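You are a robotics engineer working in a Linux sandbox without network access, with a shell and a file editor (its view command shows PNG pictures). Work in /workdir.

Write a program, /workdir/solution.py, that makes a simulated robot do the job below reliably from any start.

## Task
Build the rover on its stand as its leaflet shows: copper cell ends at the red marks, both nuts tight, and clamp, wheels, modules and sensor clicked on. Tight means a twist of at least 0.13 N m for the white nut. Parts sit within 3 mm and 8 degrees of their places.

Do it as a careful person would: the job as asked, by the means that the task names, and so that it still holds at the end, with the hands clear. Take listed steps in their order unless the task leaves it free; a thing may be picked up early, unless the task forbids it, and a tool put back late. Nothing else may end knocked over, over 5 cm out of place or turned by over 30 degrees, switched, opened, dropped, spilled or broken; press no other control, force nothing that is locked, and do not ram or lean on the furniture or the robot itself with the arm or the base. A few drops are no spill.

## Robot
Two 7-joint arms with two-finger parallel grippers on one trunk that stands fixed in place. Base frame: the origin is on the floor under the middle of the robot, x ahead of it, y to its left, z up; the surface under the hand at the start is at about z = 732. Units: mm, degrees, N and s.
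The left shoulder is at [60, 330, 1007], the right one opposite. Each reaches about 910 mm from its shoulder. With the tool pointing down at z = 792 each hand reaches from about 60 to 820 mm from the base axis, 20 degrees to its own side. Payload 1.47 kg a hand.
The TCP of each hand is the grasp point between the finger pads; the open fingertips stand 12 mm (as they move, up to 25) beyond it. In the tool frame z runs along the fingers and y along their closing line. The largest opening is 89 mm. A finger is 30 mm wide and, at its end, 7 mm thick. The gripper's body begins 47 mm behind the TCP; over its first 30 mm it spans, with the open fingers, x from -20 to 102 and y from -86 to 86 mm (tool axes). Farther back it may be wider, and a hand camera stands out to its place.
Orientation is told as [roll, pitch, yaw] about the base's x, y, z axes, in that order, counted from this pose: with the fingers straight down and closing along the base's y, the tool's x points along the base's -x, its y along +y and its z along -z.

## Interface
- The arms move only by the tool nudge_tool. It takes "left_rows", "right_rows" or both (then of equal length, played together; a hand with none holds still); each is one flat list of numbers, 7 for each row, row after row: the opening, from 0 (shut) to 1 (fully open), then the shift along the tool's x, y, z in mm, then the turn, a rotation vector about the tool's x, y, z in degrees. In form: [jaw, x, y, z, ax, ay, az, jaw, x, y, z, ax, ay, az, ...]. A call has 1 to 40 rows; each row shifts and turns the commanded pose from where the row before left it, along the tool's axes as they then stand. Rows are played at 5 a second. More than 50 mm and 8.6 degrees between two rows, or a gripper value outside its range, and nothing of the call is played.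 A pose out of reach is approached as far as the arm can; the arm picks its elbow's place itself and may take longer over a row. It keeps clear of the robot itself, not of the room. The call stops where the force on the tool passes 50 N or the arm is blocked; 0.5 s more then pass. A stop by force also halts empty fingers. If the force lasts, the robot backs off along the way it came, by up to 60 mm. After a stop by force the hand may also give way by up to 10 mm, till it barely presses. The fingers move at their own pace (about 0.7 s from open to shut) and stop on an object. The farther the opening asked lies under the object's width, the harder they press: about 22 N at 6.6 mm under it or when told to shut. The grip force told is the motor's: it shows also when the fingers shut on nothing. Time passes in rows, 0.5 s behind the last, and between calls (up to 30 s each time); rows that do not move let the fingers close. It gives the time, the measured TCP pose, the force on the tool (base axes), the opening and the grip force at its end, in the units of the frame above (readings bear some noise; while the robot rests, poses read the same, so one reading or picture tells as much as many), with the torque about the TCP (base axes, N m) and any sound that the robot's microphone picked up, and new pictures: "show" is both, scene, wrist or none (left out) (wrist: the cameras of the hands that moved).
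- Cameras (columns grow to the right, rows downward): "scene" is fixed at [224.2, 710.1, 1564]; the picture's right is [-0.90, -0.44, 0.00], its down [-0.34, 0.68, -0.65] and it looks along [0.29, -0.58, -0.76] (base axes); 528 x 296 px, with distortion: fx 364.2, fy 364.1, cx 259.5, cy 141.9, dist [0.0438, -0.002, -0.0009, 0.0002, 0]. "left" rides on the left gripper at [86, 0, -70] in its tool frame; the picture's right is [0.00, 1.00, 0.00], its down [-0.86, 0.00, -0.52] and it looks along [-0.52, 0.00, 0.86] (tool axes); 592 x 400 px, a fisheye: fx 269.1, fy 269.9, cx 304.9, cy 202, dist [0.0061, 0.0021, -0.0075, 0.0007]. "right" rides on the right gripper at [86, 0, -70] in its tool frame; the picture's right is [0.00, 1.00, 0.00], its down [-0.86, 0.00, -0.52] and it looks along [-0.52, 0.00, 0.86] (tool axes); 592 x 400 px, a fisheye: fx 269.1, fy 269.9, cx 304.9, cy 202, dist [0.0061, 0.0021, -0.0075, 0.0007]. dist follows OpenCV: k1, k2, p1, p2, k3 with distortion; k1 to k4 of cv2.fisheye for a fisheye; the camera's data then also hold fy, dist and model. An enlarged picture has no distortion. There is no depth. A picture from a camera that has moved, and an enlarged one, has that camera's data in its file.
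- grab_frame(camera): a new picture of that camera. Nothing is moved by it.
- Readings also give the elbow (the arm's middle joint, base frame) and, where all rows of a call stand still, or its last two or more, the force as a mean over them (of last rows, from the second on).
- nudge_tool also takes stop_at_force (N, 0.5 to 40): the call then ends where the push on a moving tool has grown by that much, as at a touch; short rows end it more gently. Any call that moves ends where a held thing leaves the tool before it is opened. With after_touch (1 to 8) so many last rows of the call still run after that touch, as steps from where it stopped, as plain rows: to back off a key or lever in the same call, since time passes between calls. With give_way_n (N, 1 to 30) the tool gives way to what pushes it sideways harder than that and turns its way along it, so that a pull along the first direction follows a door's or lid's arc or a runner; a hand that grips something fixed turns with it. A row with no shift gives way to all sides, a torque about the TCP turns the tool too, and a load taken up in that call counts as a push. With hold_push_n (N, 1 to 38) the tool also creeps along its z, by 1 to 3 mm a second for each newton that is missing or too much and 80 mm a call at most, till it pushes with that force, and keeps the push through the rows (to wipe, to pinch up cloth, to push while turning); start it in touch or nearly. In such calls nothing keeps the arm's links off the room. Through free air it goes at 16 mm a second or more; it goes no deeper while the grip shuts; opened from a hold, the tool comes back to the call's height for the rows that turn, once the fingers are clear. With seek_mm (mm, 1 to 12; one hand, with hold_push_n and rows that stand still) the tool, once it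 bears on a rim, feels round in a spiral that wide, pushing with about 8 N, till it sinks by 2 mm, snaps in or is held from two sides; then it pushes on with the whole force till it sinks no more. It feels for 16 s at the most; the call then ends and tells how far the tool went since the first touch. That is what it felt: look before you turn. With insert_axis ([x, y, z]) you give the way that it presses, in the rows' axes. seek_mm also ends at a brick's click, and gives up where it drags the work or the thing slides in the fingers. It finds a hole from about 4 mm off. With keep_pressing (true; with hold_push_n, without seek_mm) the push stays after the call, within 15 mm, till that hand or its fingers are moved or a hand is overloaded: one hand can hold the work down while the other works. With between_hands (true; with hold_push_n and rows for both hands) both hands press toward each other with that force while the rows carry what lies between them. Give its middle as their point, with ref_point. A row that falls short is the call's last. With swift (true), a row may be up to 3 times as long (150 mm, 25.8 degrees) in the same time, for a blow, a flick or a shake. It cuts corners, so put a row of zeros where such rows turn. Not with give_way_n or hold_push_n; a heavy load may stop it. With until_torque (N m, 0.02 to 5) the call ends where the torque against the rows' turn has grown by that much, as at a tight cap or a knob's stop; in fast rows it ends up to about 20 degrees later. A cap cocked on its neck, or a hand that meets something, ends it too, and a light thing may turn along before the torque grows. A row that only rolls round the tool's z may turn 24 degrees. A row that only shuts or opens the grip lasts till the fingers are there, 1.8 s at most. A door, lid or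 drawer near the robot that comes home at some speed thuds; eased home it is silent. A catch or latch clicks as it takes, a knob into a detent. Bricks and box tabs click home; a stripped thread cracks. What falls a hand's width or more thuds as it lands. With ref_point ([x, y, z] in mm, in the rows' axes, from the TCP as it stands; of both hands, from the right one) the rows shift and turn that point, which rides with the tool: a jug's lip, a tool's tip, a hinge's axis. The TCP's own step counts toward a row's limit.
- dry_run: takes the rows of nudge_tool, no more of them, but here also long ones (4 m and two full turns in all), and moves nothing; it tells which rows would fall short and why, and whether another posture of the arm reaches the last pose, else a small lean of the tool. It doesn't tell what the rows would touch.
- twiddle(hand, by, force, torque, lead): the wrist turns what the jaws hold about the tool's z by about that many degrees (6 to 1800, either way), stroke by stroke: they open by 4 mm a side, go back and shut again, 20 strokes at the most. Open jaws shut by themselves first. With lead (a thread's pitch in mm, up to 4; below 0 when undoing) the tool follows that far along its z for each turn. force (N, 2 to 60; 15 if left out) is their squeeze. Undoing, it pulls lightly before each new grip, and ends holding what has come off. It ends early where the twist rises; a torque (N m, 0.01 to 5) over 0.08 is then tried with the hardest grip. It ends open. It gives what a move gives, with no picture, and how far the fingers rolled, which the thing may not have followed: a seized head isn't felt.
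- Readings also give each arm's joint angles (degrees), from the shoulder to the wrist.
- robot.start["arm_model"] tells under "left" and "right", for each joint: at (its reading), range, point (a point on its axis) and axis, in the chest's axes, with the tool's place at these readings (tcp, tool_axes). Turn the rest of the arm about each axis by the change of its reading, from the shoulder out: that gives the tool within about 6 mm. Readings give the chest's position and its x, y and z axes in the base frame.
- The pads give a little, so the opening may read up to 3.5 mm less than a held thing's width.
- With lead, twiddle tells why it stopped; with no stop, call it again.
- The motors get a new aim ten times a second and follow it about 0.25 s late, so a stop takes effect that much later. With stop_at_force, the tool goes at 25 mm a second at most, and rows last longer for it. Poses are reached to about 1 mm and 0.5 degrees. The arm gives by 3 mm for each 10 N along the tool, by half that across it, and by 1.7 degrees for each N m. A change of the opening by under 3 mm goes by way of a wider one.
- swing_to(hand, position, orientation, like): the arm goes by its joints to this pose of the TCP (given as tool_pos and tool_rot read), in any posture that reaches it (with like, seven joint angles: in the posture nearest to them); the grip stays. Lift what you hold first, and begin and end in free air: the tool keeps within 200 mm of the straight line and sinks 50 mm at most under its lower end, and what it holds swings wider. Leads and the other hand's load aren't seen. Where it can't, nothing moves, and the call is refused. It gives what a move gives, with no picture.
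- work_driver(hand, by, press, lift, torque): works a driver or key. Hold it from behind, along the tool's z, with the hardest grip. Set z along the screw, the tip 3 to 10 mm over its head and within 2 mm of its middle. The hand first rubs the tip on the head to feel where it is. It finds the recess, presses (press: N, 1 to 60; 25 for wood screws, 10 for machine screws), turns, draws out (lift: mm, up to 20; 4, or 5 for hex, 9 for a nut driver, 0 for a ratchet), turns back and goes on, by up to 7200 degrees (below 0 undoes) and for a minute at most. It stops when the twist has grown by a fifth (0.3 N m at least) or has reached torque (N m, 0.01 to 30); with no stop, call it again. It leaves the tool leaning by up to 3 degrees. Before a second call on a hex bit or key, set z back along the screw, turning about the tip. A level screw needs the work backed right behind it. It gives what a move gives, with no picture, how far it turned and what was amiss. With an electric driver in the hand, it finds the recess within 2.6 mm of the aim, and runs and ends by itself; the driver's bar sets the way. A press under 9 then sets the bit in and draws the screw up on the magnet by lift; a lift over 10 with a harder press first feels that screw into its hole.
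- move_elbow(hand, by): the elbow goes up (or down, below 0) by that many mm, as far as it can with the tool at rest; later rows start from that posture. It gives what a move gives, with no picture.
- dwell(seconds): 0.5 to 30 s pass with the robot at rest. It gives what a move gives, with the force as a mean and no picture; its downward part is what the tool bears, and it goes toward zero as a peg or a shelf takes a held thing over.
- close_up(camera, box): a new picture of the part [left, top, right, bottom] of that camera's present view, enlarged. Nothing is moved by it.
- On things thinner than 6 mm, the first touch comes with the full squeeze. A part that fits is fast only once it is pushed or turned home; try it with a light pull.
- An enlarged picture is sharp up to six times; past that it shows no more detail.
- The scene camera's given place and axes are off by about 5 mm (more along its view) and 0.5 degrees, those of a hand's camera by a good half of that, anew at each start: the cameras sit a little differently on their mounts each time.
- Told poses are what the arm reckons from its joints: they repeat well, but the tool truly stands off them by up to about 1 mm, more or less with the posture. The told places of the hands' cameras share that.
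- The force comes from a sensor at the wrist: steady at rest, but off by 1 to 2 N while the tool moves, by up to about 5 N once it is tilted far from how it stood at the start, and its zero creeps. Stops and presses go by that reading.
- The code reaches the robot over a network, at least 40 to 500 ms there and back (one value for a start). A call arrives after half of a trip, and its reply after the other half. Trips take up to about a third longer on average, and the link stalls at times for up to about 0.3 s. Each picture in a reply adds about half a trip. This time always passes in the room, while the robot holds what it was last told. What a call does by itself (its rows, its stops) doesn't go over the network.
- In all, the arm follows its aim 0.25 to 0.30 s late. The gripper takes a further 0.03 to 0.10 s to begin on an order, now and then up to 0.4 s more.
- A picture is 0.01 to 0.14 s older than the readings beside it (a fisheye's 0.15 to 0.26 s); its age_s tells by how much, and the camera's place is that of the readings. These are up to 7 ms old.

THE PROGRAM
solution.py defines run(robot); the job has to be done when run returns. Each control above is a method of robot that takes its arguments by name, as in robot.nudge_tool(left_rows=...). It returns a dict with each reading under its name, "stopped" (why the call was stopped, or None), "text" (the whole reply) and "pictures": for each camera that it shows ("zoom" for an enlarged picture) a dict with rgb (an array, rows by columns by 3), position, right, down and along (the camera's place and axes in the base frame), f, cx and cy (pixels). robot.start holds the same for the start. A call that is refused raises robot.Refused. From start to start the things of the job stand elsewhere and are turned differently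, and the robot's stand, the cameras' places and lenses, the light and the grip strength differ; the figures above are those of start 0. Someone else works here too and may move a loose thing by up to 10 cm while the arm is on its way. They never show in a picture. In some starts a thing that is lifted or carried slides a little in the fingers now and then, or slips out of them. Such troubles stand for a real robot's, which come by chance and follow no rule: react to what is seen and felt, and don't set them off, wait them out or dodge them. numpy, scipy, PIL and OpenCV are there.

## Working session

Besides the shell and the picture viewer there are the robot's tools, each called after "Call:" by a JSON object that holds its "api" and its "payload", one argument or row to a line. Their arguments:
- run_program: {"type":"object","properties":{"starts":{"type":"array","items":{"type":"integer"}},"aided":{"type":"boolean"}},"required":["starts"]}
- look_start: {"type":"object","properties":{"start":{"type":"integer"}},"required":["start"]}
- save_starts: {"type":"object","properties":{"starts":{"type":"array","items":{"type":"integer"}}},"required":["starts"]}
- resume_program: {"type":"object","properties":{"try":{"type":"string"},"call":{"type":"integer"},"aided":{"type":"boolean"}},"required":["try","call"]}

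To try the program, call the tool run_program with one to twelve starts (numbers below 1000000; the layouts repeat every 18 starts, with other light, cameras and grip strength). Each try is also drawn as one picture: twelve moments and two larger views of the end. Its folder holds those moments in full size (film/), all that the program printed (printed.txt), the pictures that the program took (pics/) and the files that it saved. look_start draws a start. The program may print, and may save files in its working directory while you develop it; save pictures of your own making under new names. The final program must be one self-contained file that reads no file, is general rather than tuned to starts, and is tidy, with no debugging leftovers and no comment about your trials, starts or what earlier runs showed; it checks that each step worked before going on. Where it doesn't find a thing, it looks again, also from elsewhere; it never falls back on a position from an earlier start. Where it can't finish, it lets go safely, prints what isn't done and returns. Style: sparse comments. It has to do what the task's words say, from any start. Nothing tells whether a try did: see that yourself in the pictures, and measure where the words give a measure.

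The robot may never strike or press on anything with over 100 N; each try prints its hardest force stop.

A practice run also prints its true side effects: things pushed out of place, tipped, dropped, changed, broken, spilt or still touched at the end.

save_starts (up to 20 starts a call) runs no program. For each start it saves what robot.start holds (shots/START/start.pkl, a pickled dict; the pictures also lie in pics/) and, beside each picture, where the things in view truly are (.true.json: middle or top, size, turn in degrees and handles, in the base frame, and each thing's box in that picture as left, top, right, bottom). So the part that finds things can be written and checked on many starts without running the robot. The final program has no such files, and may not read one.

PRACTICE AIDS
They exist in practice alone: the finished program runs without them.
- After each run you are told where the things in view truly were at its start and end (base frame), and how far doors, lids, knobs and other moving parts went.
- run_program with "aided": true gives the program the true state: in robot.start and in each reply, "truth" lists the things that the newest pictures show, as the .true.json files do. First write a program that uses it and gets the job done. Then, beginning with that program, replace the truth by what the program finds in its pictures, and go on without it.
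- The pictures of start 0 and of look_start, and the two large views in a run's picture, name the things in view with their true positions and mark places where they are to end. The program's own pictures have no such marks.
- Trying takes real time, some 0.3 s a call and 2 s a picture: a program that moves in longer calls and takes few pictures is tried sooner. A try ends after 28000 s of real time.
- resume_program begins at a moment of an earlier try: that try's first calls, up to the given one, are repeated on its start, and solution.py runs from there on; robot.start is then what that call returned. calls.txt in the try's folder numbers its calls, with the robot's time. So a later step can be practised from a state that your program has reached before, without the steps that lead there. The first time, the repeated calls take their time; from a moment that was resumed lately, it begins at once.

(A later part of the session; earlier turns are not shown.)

```bash
cd /workdir; cat src/e_arm.py src/f_hand.py src/g_room.py
```

```text
# ---------------------------------------------------------------- the arms

OPEN = 88.7
STILL = [0.0] * 6
CAMERA = frame((86.4, 0, -69.5), np.array([[0, -0.855, -0.519], [1, 0, 0], [0, -0.519, 0.855]]))


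class Trouble(Exception):
    """A step went wrong in a way that looking again may mend."""


class Kinematics:
    def __init__(self, model, chest):
        self.points = apply(chest, model["point"])
        self.axes = unit(np.array(model["axis"]) @ chest[:3, :3].T)
        self.at = np.array(model["at"], float)
        self.low, self.high = np.array(model["range"], float).T
        self.tool = chest @ frame(model["tcp"], np.array(model["tool_axes"], float).T)
        self.shoulder = self.points[0]
        self.span = np.linalg.norm(np.diff(self.points[[0, 3, 4]], axis=0), axis=1).sum()

    def forward(self, q):
        R, t = np.tile(np.eye(3), (len(q), 1, 1)), np.zeros((len(q), 3))
        points, axes = [], []
        for k in range(7):
            points.append(R @ self.points[k] + t)
            axes.append(R @ self.axes[k])
            R = R @ turn((q[:, k:k + 1] - self.at[k]) * self.axes[k])
            t = points[-1] - R @ self.points[k]
        return R @ self.tool[:3, 3] + t, R @ self.tool[:3, :3], np.stack(points, 1), np.stack(axes, 1)

    def solve(self, poses):
        """Elbow-up postures for tool poses, and their costs: infinite out of reach or with the wrist straight."""
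        poses = np.array(poses).reshape(-1, 4, 4)
        out = poses[:, :3, 3] - 247 * poses[:, :3, 2] - self.shoulder
        bearing = np.degrees(np.arctan2(out[:, 1], out[:, 0]))
        rest = np.tile([0.0, 10, 0, 110, 0, 60, 0], (len(poses), 1))
        rest[:, 0] = bearing * self.axes[0, 2]
        _, R, _, axes = self.forward(rest)
        swing = Rotation.from_matrix(poses[:, :3, :3] @ R.transpose(0, 2, 1)).as_quat()
        roll = 2 * np.degrees(np.arctan2((swing[:, :3] * axes[:, 6]).sum(1), swing[:, 3]))
        rest[:, 6] = (roll + 180) % 360 - 180
        q, weight = rest.copy(), np.array([1, 0.3, 1, 0.3, 1, 0.3, 0.0])
        for step in range(45):
            q = np.clip(q, self.low + 10, self.high - 10)
            t, R, points, axes = self.forward(q)
            error = np.hstack([(poses[:, :3, 3] - t) / 4, turn_of(poses[:, :3, :3] @ R.transpose(0, 2, 1))])
            J = np.concatenate([np.radians(np.cross(axes, t[:, None] - points)) / 4, axes], 2)
            stiff = 0.01 + 50 * ((q < self.low + 10.01) | (q > self.high - 10.01))
            pull = 0.01 * weight * (rest - q) * 0.3 * (step < 30)
            move = np.linalg.solve(J @ J.transpose(0, 2, 1) + stiff[:, :, None] * np.eye(7),
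                                   J @ error[:, :, None] + pull[:, :, None])[:, :, 0]
            q = q + move * np.minimum(1, 20 / np.abs(move).max(1, keepdims=True).clip(1e-9))
        slack = self.span - np.linalg.norm(points[:, 4] - self.shoulder, axis=1)
        margin = np.minimum(q - self.low, self.high - q).min(1)
        cost = np.maximum(35 - margin, 0) / 15 + np.maximum(40 - slack, 0) / 15 + np.maximum(32 - q[:, 5], 0) / 10
        fine = (np.abs(error).max(1) < 0.5) & (slack > 6) & (q[:, 5] > 18) & (points[:, 3, 2] > self.shoulder[2] - 20)
        return q, np.where(fine, cost, np.inf)


def tip_depth(gap):
    """How far the fingertips stand beyond the TCP at an opening."""
    return np.sqrt(52.5 ** 2 - (gap / 2 - 10) ** 2) - 27.7


def fingers(gap):
    shape, tip, g = Shape(), tip_depth(gap), gap / 2
    for s in (-1, 1):
        shape.box(both(15), (s * g, s * (g + 6.7)), (tip - 38, tip), DARK)
        shape.box(both(8), (s * (g + 6), s * (g + 13.2)), (tip - 40, tip - 8), DARK)
        shape.box(both(12.5), (s * (g + 2), s * (g + 20)), (-75, tip - 39), DARK)
        shape.box(both(8), (s * (g + 15), s * (g + 34)), (-80, tip - 50), DARK)
        shape.box(both(6), (s * (g + 25), s * (g + 52 - 0.11 * gap)), (-90, tip - 60), DARK)
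    return shape.box((-22, 27), both(52), (-110, -45), DARK)


@lru_cache(None)
def hand_points(gap):
    """Points on the fingertips and on the rest of the hand, in the tool's frame."""
    boxes = fingers(gap).bounds()
    body = Shape().box((73, 109), both(20), (-98, -62), DARK).box((27, 80), both(15), (-125, -90), DARK)
    body.box((-55, -30), both(14), (-115, -80), DARK).box(both(38), both(42), (-290, -125), DARK)
    return surface(boxes[0:2] + boxes[5:7], 5.0), surface(boxes[2:5] + boxes[7:] + body.bounds(), 14.0)


class Link:
    """The robot and its latest readings."""

    def __init__(self, robot):
        self.robot, self.readings, self.snaps = robot, dict(robot.start), 0

    def call(self, control, **arguments):
        try:
            reply = getattr(self.robot, control)(**arguments)
        except self.robot.Refused as refusal:
            raise Trouble(f"{control} was refused: {refusal}") from refusal
        if "time_s" in reply:
            self.readings = reply
        self.snaps += any("snap" in line or "click" in line
                          for line in reply["text"].splitlines() if line.startswith("heard"))
        return reply


class Hand:
    """An arm with its gripper and camera. aim is the pose that it was last told to hold.

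    bias takes the tool's readings to the frame in which the camera's place is told.
    setbacks are the goals at which something went wrong."""

    def __init__(self, link, name, side):
        self.link, self.name, self.side = link, name, side
        start = link.readings
        chest = frame(start["chest position"], np.array(start["chest axes"]).T)
        self.arm = Kinematics(start["arm_model"][name], chest)
        self.lens = {k: v for k, v in start["pictures"][name].items() if k != "rgb"}
        self.size = np.array(start["pictures"][name]["rgb"].shape[1::-1])
        self.bias = np.zeros(3)
        self.aim, self.goal, self.opening, self.setbacks = self.pose, self.pose, OPEN, []
        self.mount, self.balance, self.chassis = np.eye(4), np.float32([1.04, 1, 0.92]), None

    def reading(self, what):
        return np.array(self.link.readings[f"{self.name}_{what}"], float)

    @property
    def pose(self):
        axes = Rotation.from_euler("xyz", self.reading("tool_rot"), degrees=True).as_matrix() @ DOWN
        return frame(self.reading("tool_pos") + self.bias, axes)

    @property
    def gap(self):
        return float(self.reading("finger_gap"))

    def effort(self, poses):
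        """How awkward poses are for the arm, counting setbacks near them."""
        poses = np.array(poses)
        cost = self.arm.solve(poses)[1]
        for setback in self.setbacks:
            off = np.abs(poses - setback)
            cost += 1.5 * (np.linalg.norm(off[:, :3, 3], axis=1) < 50) * (off[:, :3, :3].max((1, 2)) < 0.2)
        return cost

    def rows(self, path, step):
        rows, here = [], self.aim
        for goal in path:
            shift, swing = goal[:3, 3] - here[:3, 3], turn_of(here[:3, :3].T @ goal[:3, :3])
            n = int(max(1, np.ceil(np.linalg.norm(shift) / step), np.ceil(np.linalg.norm(swing) / 8.0)))
            rows += [[*((here[:3, :3] @ turn(swing * k / n)).T @ shift / n), *(swing / n)] for k in range(n)]
            here = goal
        return rows

    def play(self, rows, **options):
        jaw = float(np.clip(self.opening / OPEN, 0, 1))
        for k in range(0, len(rows), 40):
            flat = [float(v) for row in rows[k:k + 40] for v in (jaw, *row)]
            reply = self.link.call("nudge_tool", **{self.name + "_rows": flat}, **options)
            if reply["stopped"]:
                break
        if reply["stopped"] or "hold_push_n" in options or "give_way_n" in options:
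            self.aim = self.pose
        return reply

    def move(self, *path, step=40.0, **options):
        self.goal = path[-1]
        reply = self.play(self.rows(path, step) + [STILL], **options)
        if not reply["stopped"]:
            self.aim = path[-1]
        return reply

    def reach(self, *path, step=40.0):
        """A move through free air that has to arrive."""
        start = self.aim
        for _ in range(2):
            stopped = self.move(*path, step=step)["stopped"]
            shift, swing = apart(self.pose, path[-1])
            if shift < 2.5 and swing < 1.2:
                return
            self.aim, path = self.pose, path[-1:]
            if stopped or shift > 15:
                break
        self.setbacks.append(start)
        raise Trouble(f"the {self.name} hand did not arrive ({stopped or 'out of reach'})")

    def set_opening(self, opening):
        self.opening = opening
        return self.play([STILL])

    def press(self, way, force, rows=(STILL,) * 5, **options):
        return self.play(rows, hold_push_n=force, insert_axis=(way @ self.aim[:3, :3]).tolist(), **options)

    def swing(self, goal):
        angles = Rotation.from_matrix(goal[:3, :3] @ DOWN).as_euler("xyz", degrees=True)
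        self.link.call("swing_to", hand=self.name, position=goal[:3, 3].tolist(), orientation=angles.tolist(),
                       like=self.arm.solve(goal)[0][0].tolist())
        self.aim = goal if apart(goal, self.pose)[0] < 2.5 else self.pose

    def sweep(self, start, goal):
        """Poses from start to goal, the way round that the wrist allows; more upright or drawn in if need be."""
        def bearing(T):
            return heading(T[:3, 3] - 247 * T[:3, 2] - self.arm.shoulder)

        (yaw, tilt), (end_yaw, end_tilt) = split_yaw(start), split_yaw(goal)
        wrist = self.arm.solve(goal)[0][0, 6] - self.reading("joint angles")[6]
        roll = bearing(goal) - bearing(start) - wrist * (self.arm.axes[6] @ self.arm.tool[:3, 2])
        by = (end_yaw - yaw - roll + 180) % 360 - 180 + roll
        n = int(max(apart(start, goal)[0] / 38, np.hypot(by, np.linalg.norm(end_tilt - tilt)) / 7.5)) + 1
        inward, best = unit((self.arm.shoulder - (start + goal)[:3, 3] / 2) * (1, 1, 0)), None
        for retreat, righting in itertools.product((0, 60, 130, -70), (0, 0.5, 1)):
            shares = np.linspace(0, 1, max(n, abs(retreat) // 12) + 1)
            path = [frame(start[:3, 3] + s * (goal - start)[:3, 3] + inward * retreat * bow,
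                          turn(Z * (yaw + s * by)) @ turn((tilt + s * (end_tilt - tilt)) * (1 - righting * bow)) @ DOWN)
                    for s, bow in zip(shares, np.sin(np.pi * shares))]
            missed = np.isinf(self.arm.solve(path[1:])[1][:-1]).sum()
            if best is None or missed < best[0]:
                best = missed, path
            if not missed:
                break
        return best[1]

    @property
    def contorted(self):
        """Whether the arm has left the posture that the plans assume."""
        return np.abs(self.reading("joint angles") - self.arm.solve(self.pose)[0][0]).max() > 80

    def view(self, picture):
        told = told_camera(picture)
        view = View(picture, told @ self.mount, self.balance)
        view.told, view.tool = told, told @ inverse(CAMERA)
        view.covers = [(fingers(self.gap), view.tool)]
        return view

    def look(self, points=None):
        """The whole picture, or an enlargement that takes in the points."""
        if points is None:
            view = self.view(self.link.call("grab_frame", camera=self.name)["pictures"][self.name])
        else:
            uv = project(self.lens, self.pose @ CAMERA @ self.mount, np.array(points, float))
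            half = np.clip(np.ptp(uv, axis=0).max() / 2 + 4, 42, 160)
            u, v = np.clip((uv.min(0) + uv.max(0)) / 2, half, self.size - 1 - half)
            box = [int(round(c)) for c in (u - half, v - half, u + half, v + half)]
            view = self.view(self.link.call("close_up", camera=self.name, box=box)["pictures"]["zoom"])
        change = (view.tool - self.pose)[:3, 3]
        self.bias, self.aim = self.bias + change, shifted(self.aim, change)
        return view

    def command(self, view, goal):
        """What to tell the arm so that the tool, placed as in the view, comes to the goal."""
        return moved(self.aim, twist_between(view.tool, goal))


def sighting(target, yaw, lean, distance):
    """A tool pose whose camera looks at the target from a distance."""
    axes = hand_axes(yaw, lean)
    return frame(target - distance * axes @ CAMERA[:3, 2] - axes @ CAMERA[:3, 3], axes)


# ---------------------------------------------------------------- what stands on the table

def convex(mask):
    hull = cv2.convexHull(cv2.findNonZero(np.uint8(mask)))
    return cv2.fillConvexPoly(np.zeros(mask.shape, np.uint8), hull, 1) > 0


def largest(mask):
    labels, _ = ndimage.label(ndimage.binary_opening(mask, iterations=2))
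    return labels == np.argmax(np.bincount(labels.ravel())[1:]) + 1


def widen(layer, size):
    return cv2.dilate(layer, cv2.getStructuringElement(cv2.MORPH_ELLIPSE, (size, size)))


class Room:
    """The table round the chassis: where the mat is bare, and how high the things off the mat may stand.

    Behind the mat they lean back like the leaflet; beside it they count as tall as a bottle."""

    STEP = 2.0

    def __init__(self, plan):
        self.points, self.floor = plan.points, plan.points[0, 0, 2]
        self.mat = convex(largest(plan.tints[MAT] > 0.5))
        self.bare = ndimage.binary_closing(plan.tints[MAT] > 0.5) & self.mat
        top = plan.tints[TABLE] > 0.5
        runs = [ndimage.label(top.mean(axis) > 0.15)[0] for axis in (1, 0)]
        self.table = np.outer(*(run == run[len(run) // 2] for run in runs))
        wood = top & (plan.tints[MAT] < 0.5)
        off_mat = ndimage.binary_erosion(self.table, iterations=5) & ~ndimage.binary_dilation(self.mat, iterations=2)
        foreign = ndimage.binary_opening(off_mat & ~wood, iterations=2)
        behind = self.points[..., 0] > self.points[self.mat][:, 0].max() + 10
        slope = 15 + 1.9 * self.STEP * ndimage.distance_transform_edt(ndimage.binary_closing(foreign, iterations=3))
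        self.heights = np.float32(np.where(behind, slope, 95) * foreign)

    def cells(self, points):
        index = np.rint((points[..., :2] - self.points[0, 0, :2]) / self.STEP).astype(int)
        return tuple(np.clip(index[..., k], 0, self.mat.shape[k] - 1) for k in (0, 1))

    def draw(self, shape, pose):
        """The grid window under a shape, and the shape's height in it."""
        window = tuple(slice(max(i.min() - 7, 0), i.max() + 8) for i in self.cells(apply(pose, shape.corners())))
        points, back = self.points[window].reshape(-1, 3), inverse(pose)
        first = shape.cast(apply(back, points + 400 * Z), apply(back, points), 0.5)[0]
        return window, np.maximum(400 * (1 - first), 0).reshape(self.mat[window].shape)

    def forget(self, shape, pose, bare):
        """Takes a known thing out of what was seen, so that it counts no more once it has been moved."""
        window, heights = self.draw(shape, pose)
        under = ndimage.binary_dilation(heights > 0, iterations=5)
        self.heights[window][under] = 0
        if bare:
            self.bare[window] |= under & self.mat[window]


class Obstacles:
    """Height maps of the room and some shapes, widened by a tight, a near and a far margin."""

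    def __init__(self, room, things):
        self.room, heights = room, room.heights.copy()
        for shape, pose in things:
            window, top = room.draw(shape, pose)
            heights[window] = np.maximum(heights[window], top)
        rough = np.maximum(heights, np.float32(room.mat & ~room.bare) * 9)
        self.tight = room.floor + widen(heights, 3)
        self.near, self.far = room.floor + widen(rough, 7), room.floor + widen(rough, 17)

    def gaps(self, poses, points, *maps):
        poses = np.float32(poses).reshape(-1, 4, 4)
        placed = np.float32(points) @ poses[:, :3, :3].transpose(0, 2, 1) + poses[:, None, :3, 3]
        cells = self.room.cells(placed)
        return [(placed[..., 2] - heights[cells]).min(1) for heights in maps]

    def cost(self, poses, gap):
        """How cramped the hand is at each pose; infinite where it would touch."""
        tips, body = hand_points(round(gap))
        tight, near = self.gaps(poses, tips, self.tight, self.near)
        close, far = self.gaps(poses, body, self.near, self.far)
        return np.where((tight > 0.3) & (close > 3), ramp(near, 0.3, -3) + 1.5 * ramp(far, 15, -5), np.inf)

    def clear(self, poses, gap, load):
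        return self.gaps(poses, np.vstack([*hand_points(round(gap)), load]), self.far)[0].min() > 10
```

```bash
cd /workdir; cat src/i_bench.py
```

```text
# ---------------------------------------------------------------- getting about and looking

NO_LOAD = np.zeros((0, 3))


class Lost(Trouble):
    """A part is not where it was thought to be."""

    def __init__(self, part, why):
        super().__init__(f"the {part.kind.name} {why}")
        self.part = part


def box_points(shape, pose, margin):
    lo, hi = shape.extent()
    return apply(pose, list(itertools.product(*zip(lo - margin, hi + margin))))


class Bench:
    """What is known of the table, and the moves that keep clear of it.

    grip is the tool's pose on the held part; play is how far the chassis has shifted on its stand."""

    def __init__(self, robot):
        self.link = Link(robot)
        self.hands = [Hand(self.link, "left", 1), Hand(self.link, "right", -1)]
        self.hand, self.room, self.parts, self.lost, self.ruled_out = self.hands[1], None, [], [], []
        self.held, self.grip, self.width, self.play = None, None, 0.0, np.eye(4)

    @property
    def chassis(self):
        return self.hand.chassis @ self.play

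    @property
    def floor(self):
        return self.hand.chassis[2, 3] - STAND

    def loose(self, kind=None):
        return [part for part in self.parts if part.fitted is None and kind in (None, part.kind)]

    def assembly(self, without=None):
        return [(CHASSIS, self.chassis)] + [(part.kind.shape, self.chassis @ part.fitted) for part in self.parts
                                            if part.fitted is not None and part is not without]

    def things(self, without=None):
        return self.assembly(without) + [(part.kind.shape, part.pose) for part in self.loose() if part is not without]

    def neighbours(self, part):
        return [(shape, pose) for shape, pose in self.things(part)
                if shape is CHASSIS or np.linalg.norm(pose[:2, 3] - part.middle[:2]) < part.kind.radius + 100]

    def obstacles(self, without=None):
        return Obstacles(self.room, self.things(without))

    def seat_of(self, job):
        return self.chassis @ (job.seat if job.base is None else job.base.part.fitted @ job.seat)

    def rest_pose(self, hand):
        return frame((380, hand.side * 420, 1050), hand_axes(hand.side * 120))

    def use(self, hand):
        if self.hand is not hand:
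            self.park()
        self.hand = hand

    def park(self):
        hand, rest = self.hand, self.rest_pose(self.hand)
        hand.opening = hand.opening if self.held else OPEN
        hand.move(shifted(hand.aim, Z * max(0, (1000 if hand.contorted else 930) - hand.aim[2, 3])))
        if not hand.contorted:
            hand.move(*hand.sweep(hand.aim, rest))
        if np.abs(hand.reading("joint angles") - hand.arm.solve(rest)[0][0]).max() > 25:
            hand.swing(rest)

    def travel(self, goal):
        """Up, across and down, as low as is clear."""
        hand, held = self.hand, self.held
        load = NO_LOAD if held is None else apply(inverse(self.grip), held.kind.points)
        obstacles, path = self.room and self.obstacles(held), hand.sweep(hand.aim, goal)
        for level in min(hand.aim[2, 3], goal[2, 3]) + np.arange(0, 200, 12):
            rise = np.linspace(max(0, level - hand.aim[2, 3]), max(0, level - goal[2, 3]), len(path))
            raised = [shifted(pose, Z * by) for pose, by in zip(path, rise)]
            if not obstacles or obstacles.clear(raised, max(hand.opening, hand.gap), load):
                break
        hand.reach(*raised, goal, step=40.0 if held is None else 22.0)

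    def viewpoints(self, hand, target, distance, yaw):
        """Tool poses that look at a target, with their costs."""
        offsets, leans, farther = lattice(np.arange(-180, 180, 30), (-12, 0, 12, 25, 40), (0, 60)).T
        poses = np.array([sighting(target, yaw + offset, lean, distance + more)
                          for offset, lean, more in zip(offsets, leans, farther)])
        cost = hand.effort(poses) + np.abs(offsets) / 90 + np.abs(leans) / 25 + 0.7 * (leans == 25) + farther / 15
        return poses, cost + (self.obstacles().cost(poses, OPEN) if self.room else 0)

    def use_nearer_hand(self, target):
        def cost(hand):
            across = max(-hand.side * target[1] - 60, 0) / 100
            return self.viewpoints(hand, target, 170, hand.side * 150)[1].min() + across + (hand is not self.hand)

        self.use(min(self.hands, key=cost))

    def look_from_above(self, target, distance, yaw, part=None, earlier=()):
        """Brings the camera to a place from which nothing hides the part, away from its earlier places."""
        poses, cost = self.viewpoints(self.hand, target, distance, yaw)
        eyes = (poses @ CAMERA)[:, :3, 3]
        for eye in earlier:
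            cost += 4 * ramp(unit(eyes - target) @ unit(eye - target), 0.8, 1)
        if part is not None:
            corners = apply(part.pose, part.kind.corners[::5])
            ends = np.repeat(eyes, len(corners), 0), np.tile(corners, (len(eyes), 1))
            for shape, pose in self.neighbours(part):
                first = shape.cast(*apply(inverse(pose), ends))[0]
                cost += 4 * (first < 0.99).reshape(len(eyes), -1).mean(1)
        if not np.isfinite(cost.min()):
            raise Trouble(f"the {self.hand.name} hand cannot look there")
        self.hand.opening = OPEN
        self.travel(poses[cost.argmin()])

    def rough_chassis(self, views):
        plan = Plan(views, np.array([560.0, 0, TABLE_HEIGHT + STAND]), (330, 400), 4.0)
        middle = plan.points[len(plan.points) // 2, plan.points.shape[1] // 2]
        plate = Shape().box(both(90), both(45), (-4, 0), ORANGE)
        poses = [frame(middle, turn(Z * yaw)) for yaw in np.arange(0, 180, 5)]
        scores, which = plan.match(plate, poses)
        at = np.unravel_index(scores.argmax(), scores.shape)
        return shifted(poses[which[at]], plan.points[at] - middle) if scores[at] > 0.6 else None

    def find_chassis(self):
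        guess = self.rough_chassis([hand.look() for hand in self.hands])
        for hand in self.hands:
            hand.swing(self.rest_pose(hand))
        self.use(self.hands[1])
        spots = [(550, 0), (550, -200), (650, 100), (400, 100)]
        for attempt in range(7):
            spot = spots[attempt % 4] if guess is None else guess[:2, 3]
            self.look_from_above(np.array([*spot, TABLE_HEIGHT + STAND]), 380 if guess is None else 270, -170)
            guess = self.rough_chassis([self.hand.look()])
            if guess is not None and np.linalg.norm(guess[:2, 3] - spot) < 45:
                return guess
        raise Trouble("the chassis was not found")

    def get_bearings(self, pose):
        """Colour balance, camera mount and chassis pose for the hand in use."""
        hand, views = self.hand, []
        for yaw in (200, 135, 70, 10, 100):
            self.look_from_above(pose[:3, 3], 210, hand.side * yaw)
            if not views:
                wide = hand.look()
                balance_on_mat(hand, wide, pose)
            views.append(hand.look(box_points(CHASSIS, pose, 2)))
        pose = face_chassis(views[1], pose)
        calibrate(hand, views, pose, self.feel(apply(pose, (25, 0, 0))))

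    def feel(self, spot):
        """Where the shut fingertips meet a level surface that lies near a spot."""
        hand = self.hand
        hand.opening = 0
        above = frame(spot + Z * (tip_depth(0) + 55), hand_axes(hand.side * 100))
        self.travel(above)
        hand.move(shifted(above, -40 * Z), step=10)
        touched = hand.move(shifted(above, -72 * Z), step=2, stop_at_force=3)["stopped"]
        hand.press(-Z, 4)
        felt = apply(hand.pose, Z * tip_depth(0))
        hand.reach(above)
        if not touched:
            raise Trouble(f"the {hand.name} hand did not feel the chassis")
        return felt

    def scan(self, twist=0):
        """Whole pictures of this hand's half of the table."""
        views = []
        for dx, dy in ((-110, 70), (-110, 240), (90, 240), (90, 70)):
            target = self.chassis[:3, 3] + (dx, self.hand.side * dy, -STAND)
            self.look_from_above(target, 320, self.hand.side * 165 + twist)
            views.append(self.hand.look())
        return views

    def survey(self):
        self.room, self.parts = None, []
        pose, views = self.find_chassis(), []
        for hand in reversed(self.hands):
            self.use(hand)
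            self.get_bearings(pose)
            pose = hand.chassis
            views += self.scan()
        self.room = Room(Plan(views, pose[:3, 3] - Z * STAND, (400, 520), Room.STEP))
        for _ in range(3):
            self.search(views)
            doubtful = [part for part in self.parts
                        if part.view is None and not self.room.mat[self.room.cells(part.middle)]]
            for part in doubtful:
                with suppress(Trouble):
                    self.use_nearer_hand(part.middle)
                    self.inspect(part, self.hand.side * 150)
                if part.view is None:
                    self.parts.remove(part)
                    self.ruled_out.append((part.kind, part.middle))
            if all(part in self.parts for part in doubtful):
                break
        for part in self.parts:
            self.room.forget(part.kind.shape, part.pose, part.kind.rest == 0)

    def likelihood(self, kind, points):
        """How far places deserve a look for a kind of part: on the table, near the mat, and not ruled out."""
        room, cells = self.room, self.room.cells(points)
        off_mat = ndimage.distance_transform_edt(~room.mat)[cells] * room.STEP
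        weight = ndimage.binary_erosion(room.table, iterations=2)[cells] * (1 - 0.3 * ramp(off_mat, 30, 70))
        for other, spot in self.ruled_out:
            if other is kind:
                weight *= np.linalg.norm(points[..., :2] - spot[:2], axis=-1) > 14
        return weight

    def search(self, views):
        """Looks in the views for the parts that are unaccounted for, lying as they come."""
        plan = Plan(views, self.chassis[:3, 3] + (0, 0, 12 - STAND), (270, 390), 2.0)
        plan.seen &= ndimage.binary_erosion(self.room.table[self.room.cells(plan.points)], iterations=2)
        plan.tints *= plan.seen
        for thing in self.things():
            plan.erase(*thing)
        for kind in KINDS:
            missing = kind.count - sum(part.kind is kind for part in self.parts)
            allowed = plan.seen * self.likelihood(kind, plan.points)
            for score, pose in spot_kind(plan, kind, self.floor + kind.rest, missing, allowed) if missing else ():
                if score > 0.42:
                    self.parts.append(Part(kind, pose))
                    plan.erase(kind.shape, pose)

    def inspect(self, part, yaw):
        """A close look at a loose part, which settles its pose; tells whether the part was there."""
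        kind = part.kind
        self.look_from_above(part.middle, 150 + 0.6 * kind.radius, yaw, part)
        view, others = self.hand.look(box_points(kind.shape, part.pose, 9)), self.neighbours(part)
        score, fit = fit_loose(kind, part.pose, view, others)
        if score < 0.42 or fit.quality < 0.48:
            return False
        self.accept(part, laid_flat(kind, fit, view, others, self.floor).pose, view)
        return True

    def accept(self, part, pose, view):
        part.pose = part.kind.upright(spokes_out(pose, view, part.pose) if part.kind is WHEEL else pose)
        part.view = view

    def identify(self, part, centred=False):
        """Three close looks for a part that lies anyhow near its supposed place; tells whether it was there."""
        kind, spot, views = part.kind, part.middle, []
        around = spot + (kind.radius + 20) * np.vstack([np.eye(3), -np.eye(3)])
        for yaw in (230, 130, 30):
            self.look_from_above(spot, 165 + 0.6 * kind.radius, self.hand.side * yaw, part,
                                 [view.eye for view in views])
            views.append(self.hand.look(around))
        near = np.linalg.norm(self.room.points[..., :2] - spot[:2], axis=-1) < kind.radius + 8
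        top = min(self.obstacles(part).near[near].max(), spot[2] + 20)
        fit = Locator(kind, spot, views, self.neighbours(part), self.floor, max(top, self.floor)).fit()
        if fit is None or any(np.linalg.norm(apply(fit.pose, kind.middle) - apply(pose, kind.middle)) < 12
                              for shape, pose in self.things(part) if shape is kind.shape):
            return False
        self.accept(part, fit.pose, max(views, key=lambda view: abs(unit(view.eye - spot) @ fit.pose[:3, 2])))
        return centred or np.linalg.norm((part.middle - spot)[:2]) < 25 or self.identify(part, True)

    def suspects(self, kind, views, near):
        """The likeliest places, on the table or on what stands there, for a missing part."""
        points, scores, count = self.room.points.copy(), 0, 0
        points[..., 2] = self.obstacles().tight + 8
        for view in views:
            plan = Plan([view], self.chassis[:3, 3] + (0, 0, 8 - STAND), (330, 450), 2.0)
            scores += plan.read(plan.traces(kind, self.things()), points)
            count += plan.read(np.float32(plan.seen), points)
        free = ~ndimage.binary_dilation(self.room.heights > 0, iterations=4)
        scores *= self.likelihood(kind, points) * free / np.maximum(count, 1)
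        if near is not None:
            scores *= np.interp(np.linalg.norm(points[..., :2] - near[:2], axis=-1), (30, 110, 260), (1.3, 1, 0.3))
        while scores.max() > 0.03:
            spot = points[np.unravel_index(scores.argmax(), scores.shape)]
            scores[np.linalg.norm(points[..., :2] - spot[:2], axis=-1) < 0.6 * kind.radius + 12] = 0
            yield spot

    def find(self, kind, views, near):
        for spot in itertools.islice(self.suspects(kind, views, near), 2):
            part = Part(kind, frame(spot - kind.middle))
            self.ruled_out.append((kind, spot))
            self.use_nearer_hand(spot)
            if self.identify(part):
                self.parts.append(part)
                return True
        return False

    def look_for(self, kind, near=None):
        """Searches round the place where a part was last known, then all over the table."""
        views = []
        for yaw in (170, 60) if near is not None else ():
            target = np.r_[near[:2], self.floor]
            self.use_nearer_hand(target)
            self.look_from_above(target, 290, self.hand.side * yaw)
            views.append(self.hand.look())
            if self.find(kind, views, near):
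                return
        for twist in (40, -40):
            for hand in sorted(self.hands, key=lambda hand: hand is not self.hand):
                self.use(hand)
                if self.find(kind, self.scan(twist), near):
                    return
```

```bash
cd /workdir; cat src/j_plan.py
```

```text
# ---------------------------------------------------------------- choosing grips

STANDOFF = 7.0
LEANS = (-35, -30, -25, -20, -10, 0, 15, 30, 45, 50, 55, 60, 65)


class Grasp:
    """A way to take a part: pose is the part's pose as the grip needs it, grip the tool's pose on the part.

    With a goal, the part is only laid down there again."""

    def __init__(self, cost, hand, pose, grip, width, opening, goal=None):
        self.cost, self.hand, self.pose, self.grip = cost, hand, pose, grip
        self.width, self.opening, self.goal = width, opening, goal


def cheapest(grasps):
    possible = (grasp for grasp in grasps if grasp and np.isfinite(grasp.cost))
    return min(possible, key=lambda grasp: grasp.cost, default=None)


def reach_cost(hand, tools):
    tools = np.array(tools)
    raised = tools.copy()
    raised[:, 2, 3] += 55
    cost = hand.effort([*tools, *raised])
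    return cost.reshape(2, -1).max(0) + np.maximum(-hand.side * tools[:, 1, 3] - 60, 0) / 150


def room_to_open(obstacles, tools, width):
    """The cost of each tool pose and the opening for it: wide where there is room."""
    openings = np.minimum([width + 13, width + 7], OPEN)
    costs = np.array([obstacles.cost(tools, opening) + 0.4 * k for k, opening in enumerate(openings)])
    shut = obstacles.cost(tools, width)
    return costs.min(0) + np.where(np.isfinite(shut), 0, np.inf), openings[costs.argmin(0)]


def pinch_grips(kind, pinch, axes, now, later):
    """Tool poses with these axes that get much pad on the part, with their costs, best first.

    The tips stay off the table while the part's direction now points up, and if possible while later does."""
    _, width, middle, half = pinch
    face = np.array(list(itertools.product(*(np.linspace(-h, h, 7 + int(h / 5) if h else 1) for h in half)))) @ axes
    slide, depth = lattice(np.arange(-14, 15.0) * max(1, half.max() / 20), np.arange(-8, 11, 0.5)).T
    covered = ramp(15 - np.abs(face[:, 0] - slide[:, None]), 1, 4) * ramp(depth[:, None] - face[:, 2], 0.5, 3)
    hold = covered.mean(1) * max(1, half.max() / 15) - 0.006 * np.abs(slide) - 0.003 * np.abs(depth - 4)
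    tips = middle + slide[:, None] * axes[:, 0] + depth[:, None] * axes[:, 2]
    sunk, drop = ((kind.corners @ up).min() + 2.2 - tips @ up + np.abs(up @ axes) @ (15, width / 2 + 7, 0)
                  for up in (now, later))
    cost = 2 * (1 - hold) + 3 * ramp(hold, 0.25, 0.12) + np.where(drop > 0, 2 + drop / 5, 0)
    cost[(sunk > 0) | (drop > 14) | (hold < 0.12)] = np.inf
    best, picks = cost.argmin(), set()
    for aside, back in itertools.product((0, -7, 7, -16, 16, -28, 28), (-99, 2, 4)):
        near = (np.abs(slide - slide[best] - aside) < 1.2) & (depth <= depth[best] - back)
        picks.add(np.where(near, cost, np.inf).argmin())
    return [(frame(tips[k] - axes[:, 2] * tip_depth(width), axes), cost[k])
            for k in sorted(picks, key=cost.__getitem__) if cost[k] < cost[best] + 1.5]


def clear_of_table(tool, width, floor):
    """The tool's pose, raised if the fingertips would reach the table."""
    return shifted(tool, Z * max(0, floor + 1.2 - apply(tool, hand_points(round(width))[0])[:, 2].min()))


class Planner:
    """Works out how one of some hands can take a part."""

    def __init__(self, bench, part, hands=()):
        self.bench, self.part, self.kind, self.hands, room = bench, part, part.kind, hands, bench.room
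        loose = [(other.kind.shape, other.pose) for other in bench.loose() if other is not part]
        self.beside, self.around = Obstacles(room, loose), Obstacles(room, loose + bench.assembly(part))
        by_wheels = (np.abs(apply(inverse(bench.chassis), room.points)[..., :2] - (-71, 0)) < (55, 95)).all(-1)
        free = room.bare & ~by_wheels & (self.around.tight < room.floor + 1)
        self.space = ndimage.distance_transform_edt(free) * room.STEP
        self.spots, self.known_places = room.points[::10, ::10][self.space[::10, ::10] > 12], {}

    def switching(self, hand):
        return 0.0 if hand is self.bench.hand else 0.8

    def seat_costs(self, job):
        """How cramped each of a job's grips is at the seat by loose things."""
        seat = self.bench.seat_of(job)
        seats = [seat, shifted(seat, -self.bench.chassis[:3, :3] @ job.way * (job.depth + STANDOFF))]
        free = self.beside.gaps(seats, self.kind.points, self.beside.tight)[0].min() > 1
        return np.array([self.beside.cost(seats @ grip, width + 6).max() if free else np.inf
                         for grip, width, _ in job.grips])

    def fitting(self, job, pose, hands):
        """The best grasp that takes the part from a pose straight to its seat."""
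        options = [(pose @ twin, grip, width, handicap + cramped)
                   for (grip, width, handicap), cramped in zip(job.grips, self.seat_costs(job))
                   for twin in self.kind.twins if (pose @ twin @ grip)[2, 2] < -0.85]
        if not options:
            return None
        starts, grips, widths, handicaps = map(np.array, zip(*options))
        picks, puts, openings = starts @ grips, self.bench.seat_of(job) @ grips, np.zeros(len(options))
        cost = handicaps + np.degrees(np.arccos(np.minimum(-picks[:, 2, 2], 1))) / 20
        for width in set(widths):
            at = widths == width
            cramped, openings[at] = room_to_open(self.around, picks[at], width)
            cost[at] += cramped
        order = [k for k in np.argsort(cost)[:40] if np.isfinite(cost[k])]
        found = []
        for hand in hands if order else ():
            reach = reach_cost(hand, [*picks[order], *puts[order]]).reshape(2, -1).sum(0)
            total = cost[order] + reach + self.switching(hand)
            k = order[total.argmin()]
            found.append(Grasp(total.min(), hand, *options[k][:3], openings[k]))
        return cheapest(found)

    def pinchable(self, pose, closing, up):
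        """The twins of a pose in which a closing axis is near level, grouped by the direction that points up."""
        starts = [start for start in (pose @ twin for twin in self.kind.twins)
                  if abs(start[2, :3] @ closing) < 0.6 and abs(up @ closing) < 0.25]
        if self.kind.spin is not None and starts:
            skews = [abs(start[2, :3] @ closing) - start[2, :3] @ up for start in starts]
            return [[start for start, skew in zip(starts, skews) if skew < min(skews) + 0.05]]
        groups = {}
        for start in starts:
            groups.setdefault(tuple(np.round(start[2, :3] * 2)), []).append(start)
        return groups.values()

    def pinching(self, starts, pinch, closing, lean, up):
        """Options for taking the part at a lean: each a cost, a pose, a grip, a width and an opening."""
        now, width, best = starts[0][2, :3], pinch[1], None
        down = -unit(now - closing * (now @ closing))
        axes = turn(closing * lean) @ np.column_stack([np.cross(closing, down), closing, down])
        end_lean = np.degrees(np.arctan2(axes[:, 0] @ up, -axes[:, 2] @ up))
        for grip, weakness in pinch_grips(self.kind, pinch, axes, now, up) if -36 < end_lean < 66 else ():
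            if best is None or best[0].min() > weakness + 0.3:
                cost, openings = room_to_open(self.around, np.array(starts) @ grip, width)
                if best is None or cost.min() + weakness < best[0].min():
                    best = cost + weakness, openings, grip
        if best is None:
            return []
        leaning = sum(abs(a) / 40 + 0.3 * (abs(a - 15) > 47) for a in (lean, end_lean)) + 3 * abs(now @ closing)
        return [(cost + leaning, start, best[2], width, opening)
                for cost, opening, start in zip(*best[:2], starts) if np.isfinite(cost)]

    def turning(self, pose, up, hands):
        """Grasps that can set the part down with its direction up pointing upward, best first."""
        options, found, up = [], [], self.kind.released(pose[2, :3], up)
        for pinch, sign in itertools.product(self.kind.pinches, (1, -1)):
            for starts, lean in itertools.product(self.pinchable(pose, sign * pinch[0], up), LEANS):
                options += self.pinching(starts, pinch, sign * pinch[0], lean, up)
        for hand in hands if options else ():
            reach = reach_cost(hand, [start @ grip for _, start, grip, _, _ in options]) + self.switching(hand)
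            found += [Grasp(option[0] + extra, hand, *option[1:])
                      for option, extra in zip(options, reach) if np.isfinite(extra)]
        best = {(grasp.hand, id(grasp.grip)): grasp for grasp in sorted(found, key=lambda grasp: -grasp.cost)}
        return sorted(best.values(), key=lambda grasp: grasp.cost)

    def places(self, up, near):
        """Free places on the mat for the part with its direction up pointing upward, and their costs."""
        key = tuple(np.round(up, 2))
        if key not in self.known_places:
            bases = np.array([self.kind.resting(turn(Z * yaw) @ onto(up, Z), Z * self.bench.room.floor)
                              for yaw in range(0, 360, 30)])
            outlines = np.array([apply(base, self.kind.points[::len(self.kind.points) // 60 + 1]) for base in bases])
            clearance = self.space[self.bench.room.cells(self.spots[:, None, None] + outlines)].min(-1)
            self.known_places[key] = bases, np.where(clearance > 7, ramp(clearance, 42, 7), np.inf)
        bases, cramped = self.known_places[key]
        far = np.maximum(self.spots[:, 0] - 600, 0) / 150 + np.linalg.norm(self.spots[:, :2] - near[:2], axis=1) / 500
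        cost, keep = cramped + far[:, None], []
        for k in np.argsort(cost.min(1)):
            if len(keep) < 30 and all(np.linalg.norm(self.spots[k] - self.spots[other]) > 25 for other in keep):
                keep.append(k)
        poses = [shifted(base, self.spots[k] * (1, 1, 0)) for k in keep for base in bases]
        return np.reshape(poses, (-1, 4, 4)), cost[keep].ravel()

    def laying(self, grasp, goals, cramped, count):
        """The best few of some goals for a grasp, as grasps."""
        puts = goals @ grasp.grip
        puts += clear_of_table(puts[0], grasp.width, self.bench.room.floor) - puts[0]
        cost = cramped + self.around.cost(puts, min(grasp.width + 10, OPEN))
        order = [k for k in np.argsort(cost)[:150] if np.isfinite(cost[k])]
        if not order:
            return []
        cost = grasp.cost + cost[order] + reach_cost(grasp.hand, puts[order])
        return [Grasp(cost[k], grasp.hand, grasp.pose, grasp.grip, grasp.width, grasp.opening, goals[order[k]])
                for k in np.argsort(cost)[:count] if np.isfinite(cost[k])]

    def moving(self, pose, up, onward=None, tries=1):
        """A grasp and a free place to lay the part down. onward(pose) gives the grasp that would go on from there."""
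        grasps = self.turning(pose, up, self.hands)[:4]
        if not grasps or not len(self.spots):
            return None
        places, best = self.places(self.kind.released(pose[2, :3], up), pose[:3, 3]), None
        ranked = sorted((option for grasp in grasps for option in self.laying(grasp, *places, tries)),
                        key=lambda grasp: grasp.cost)
        for count, grasp in enumerate(ranked[:2 * tries]):
            if best and count >= tries / 3:
                break
            if onward:
                later = onward(self.kind.settled(grasp.goal, self.bench.room.floor))
                grasp.cost += 1 + later.cost if later else np.inf
            best = cheapest([best, grasp])
        return best

    def shoving(self):
        """A hand, and the poses of its shut fingers before and after a push that brings the part into the open."""
        part, around, pushes = self.part, self.around, []
        points = apply(part.pose, self.kind.points)
        for yaw in range(0, 360, 15):
            ahead, across, up = ((points - part.middle * (1, 1, 0)) @ turn(Z * yaw)).T
            way = turn(Z * yaw)[:, 0]
            path = [shifted(part.pose, way * by + 3 * Z) for by in (6, 14, 22, 30)]
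            blocked = around.gaps(path, self.kind.points, around.tight)[0] < 0
            space = self.space[self.bench.room.cells(points + 30 * way)].min()
            cramped = blocked @ (1, 2, 3, 4) + 2 * ramp(space, 25, 0)
            for height, roll in itertools.product(np.arange(up.min() + 4.5, up.max() - 2, 4), range(0, 360, 90)):
                behind = ahead[(up > height) & (np.abs(across) < 15)].min(initial=0) - 19
                start = frame(np.r_[part.middle[:2], height + tip_depth(0)] + way * behind, hand_axes(yaw + roll))
                end = shifted(start, way * (35 + 7 * (roll % 180 > 0)))
                pushes.append((cramped + (height - up.min()) / 15, start, end))
        if not pushes:
            return None
        cost, starts, ends = map(np.array, zip(*pushes))
        cost += self.bench.obstacles().cost(starts, 0) + around.cost((starts + ends) / 2, 0) + around.cost(ends, 0)
        order = np.argsort(cost)[:40]
        totals = np.array([cost[order] + reach_cost(hand, starts[order]) + self.switching(hand) for hand in self.hands])
        side, k = np.unravel_index(totals.argmin(), totals.shape)
        return (self.hands[side], starts[order[k]], ends[order[k]]) if np.isfinite(totals.min()) else None

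    def route(self, job, pose):
        """The first grasp on the way to the seat. A part that lies on the wrong face is turned face by face."""
        kind, hands, wanted = self.kind, self.bench.hands, job.seat[2, :3]
        faces = sorted([wanted, *kind.ups], key=lambda up: kind.tilt(up, wanted))

        def turning_on(goal):
            limit = min(kind.tilt(T[2, :3], wanted) for T in (pose, goal))
            nearer = (self.turning(goal, up, hands) for up in faces if kind.tilt(up, wanted) < max(limit - 10, 1))
            return next((grasps[0] for grasps in nearer if grasps), None)

        best = self.fitting(job, pose, self.hands)
        if best is None or best.cost > 5:
            best = cheapest([best, self.moving(pose, wanted, lambda goal: self.fitting(job, goal, hands), 12)])
        for up in faces:
            best = best or self.moving(pose, up, turning_on, 6)
        return best
```

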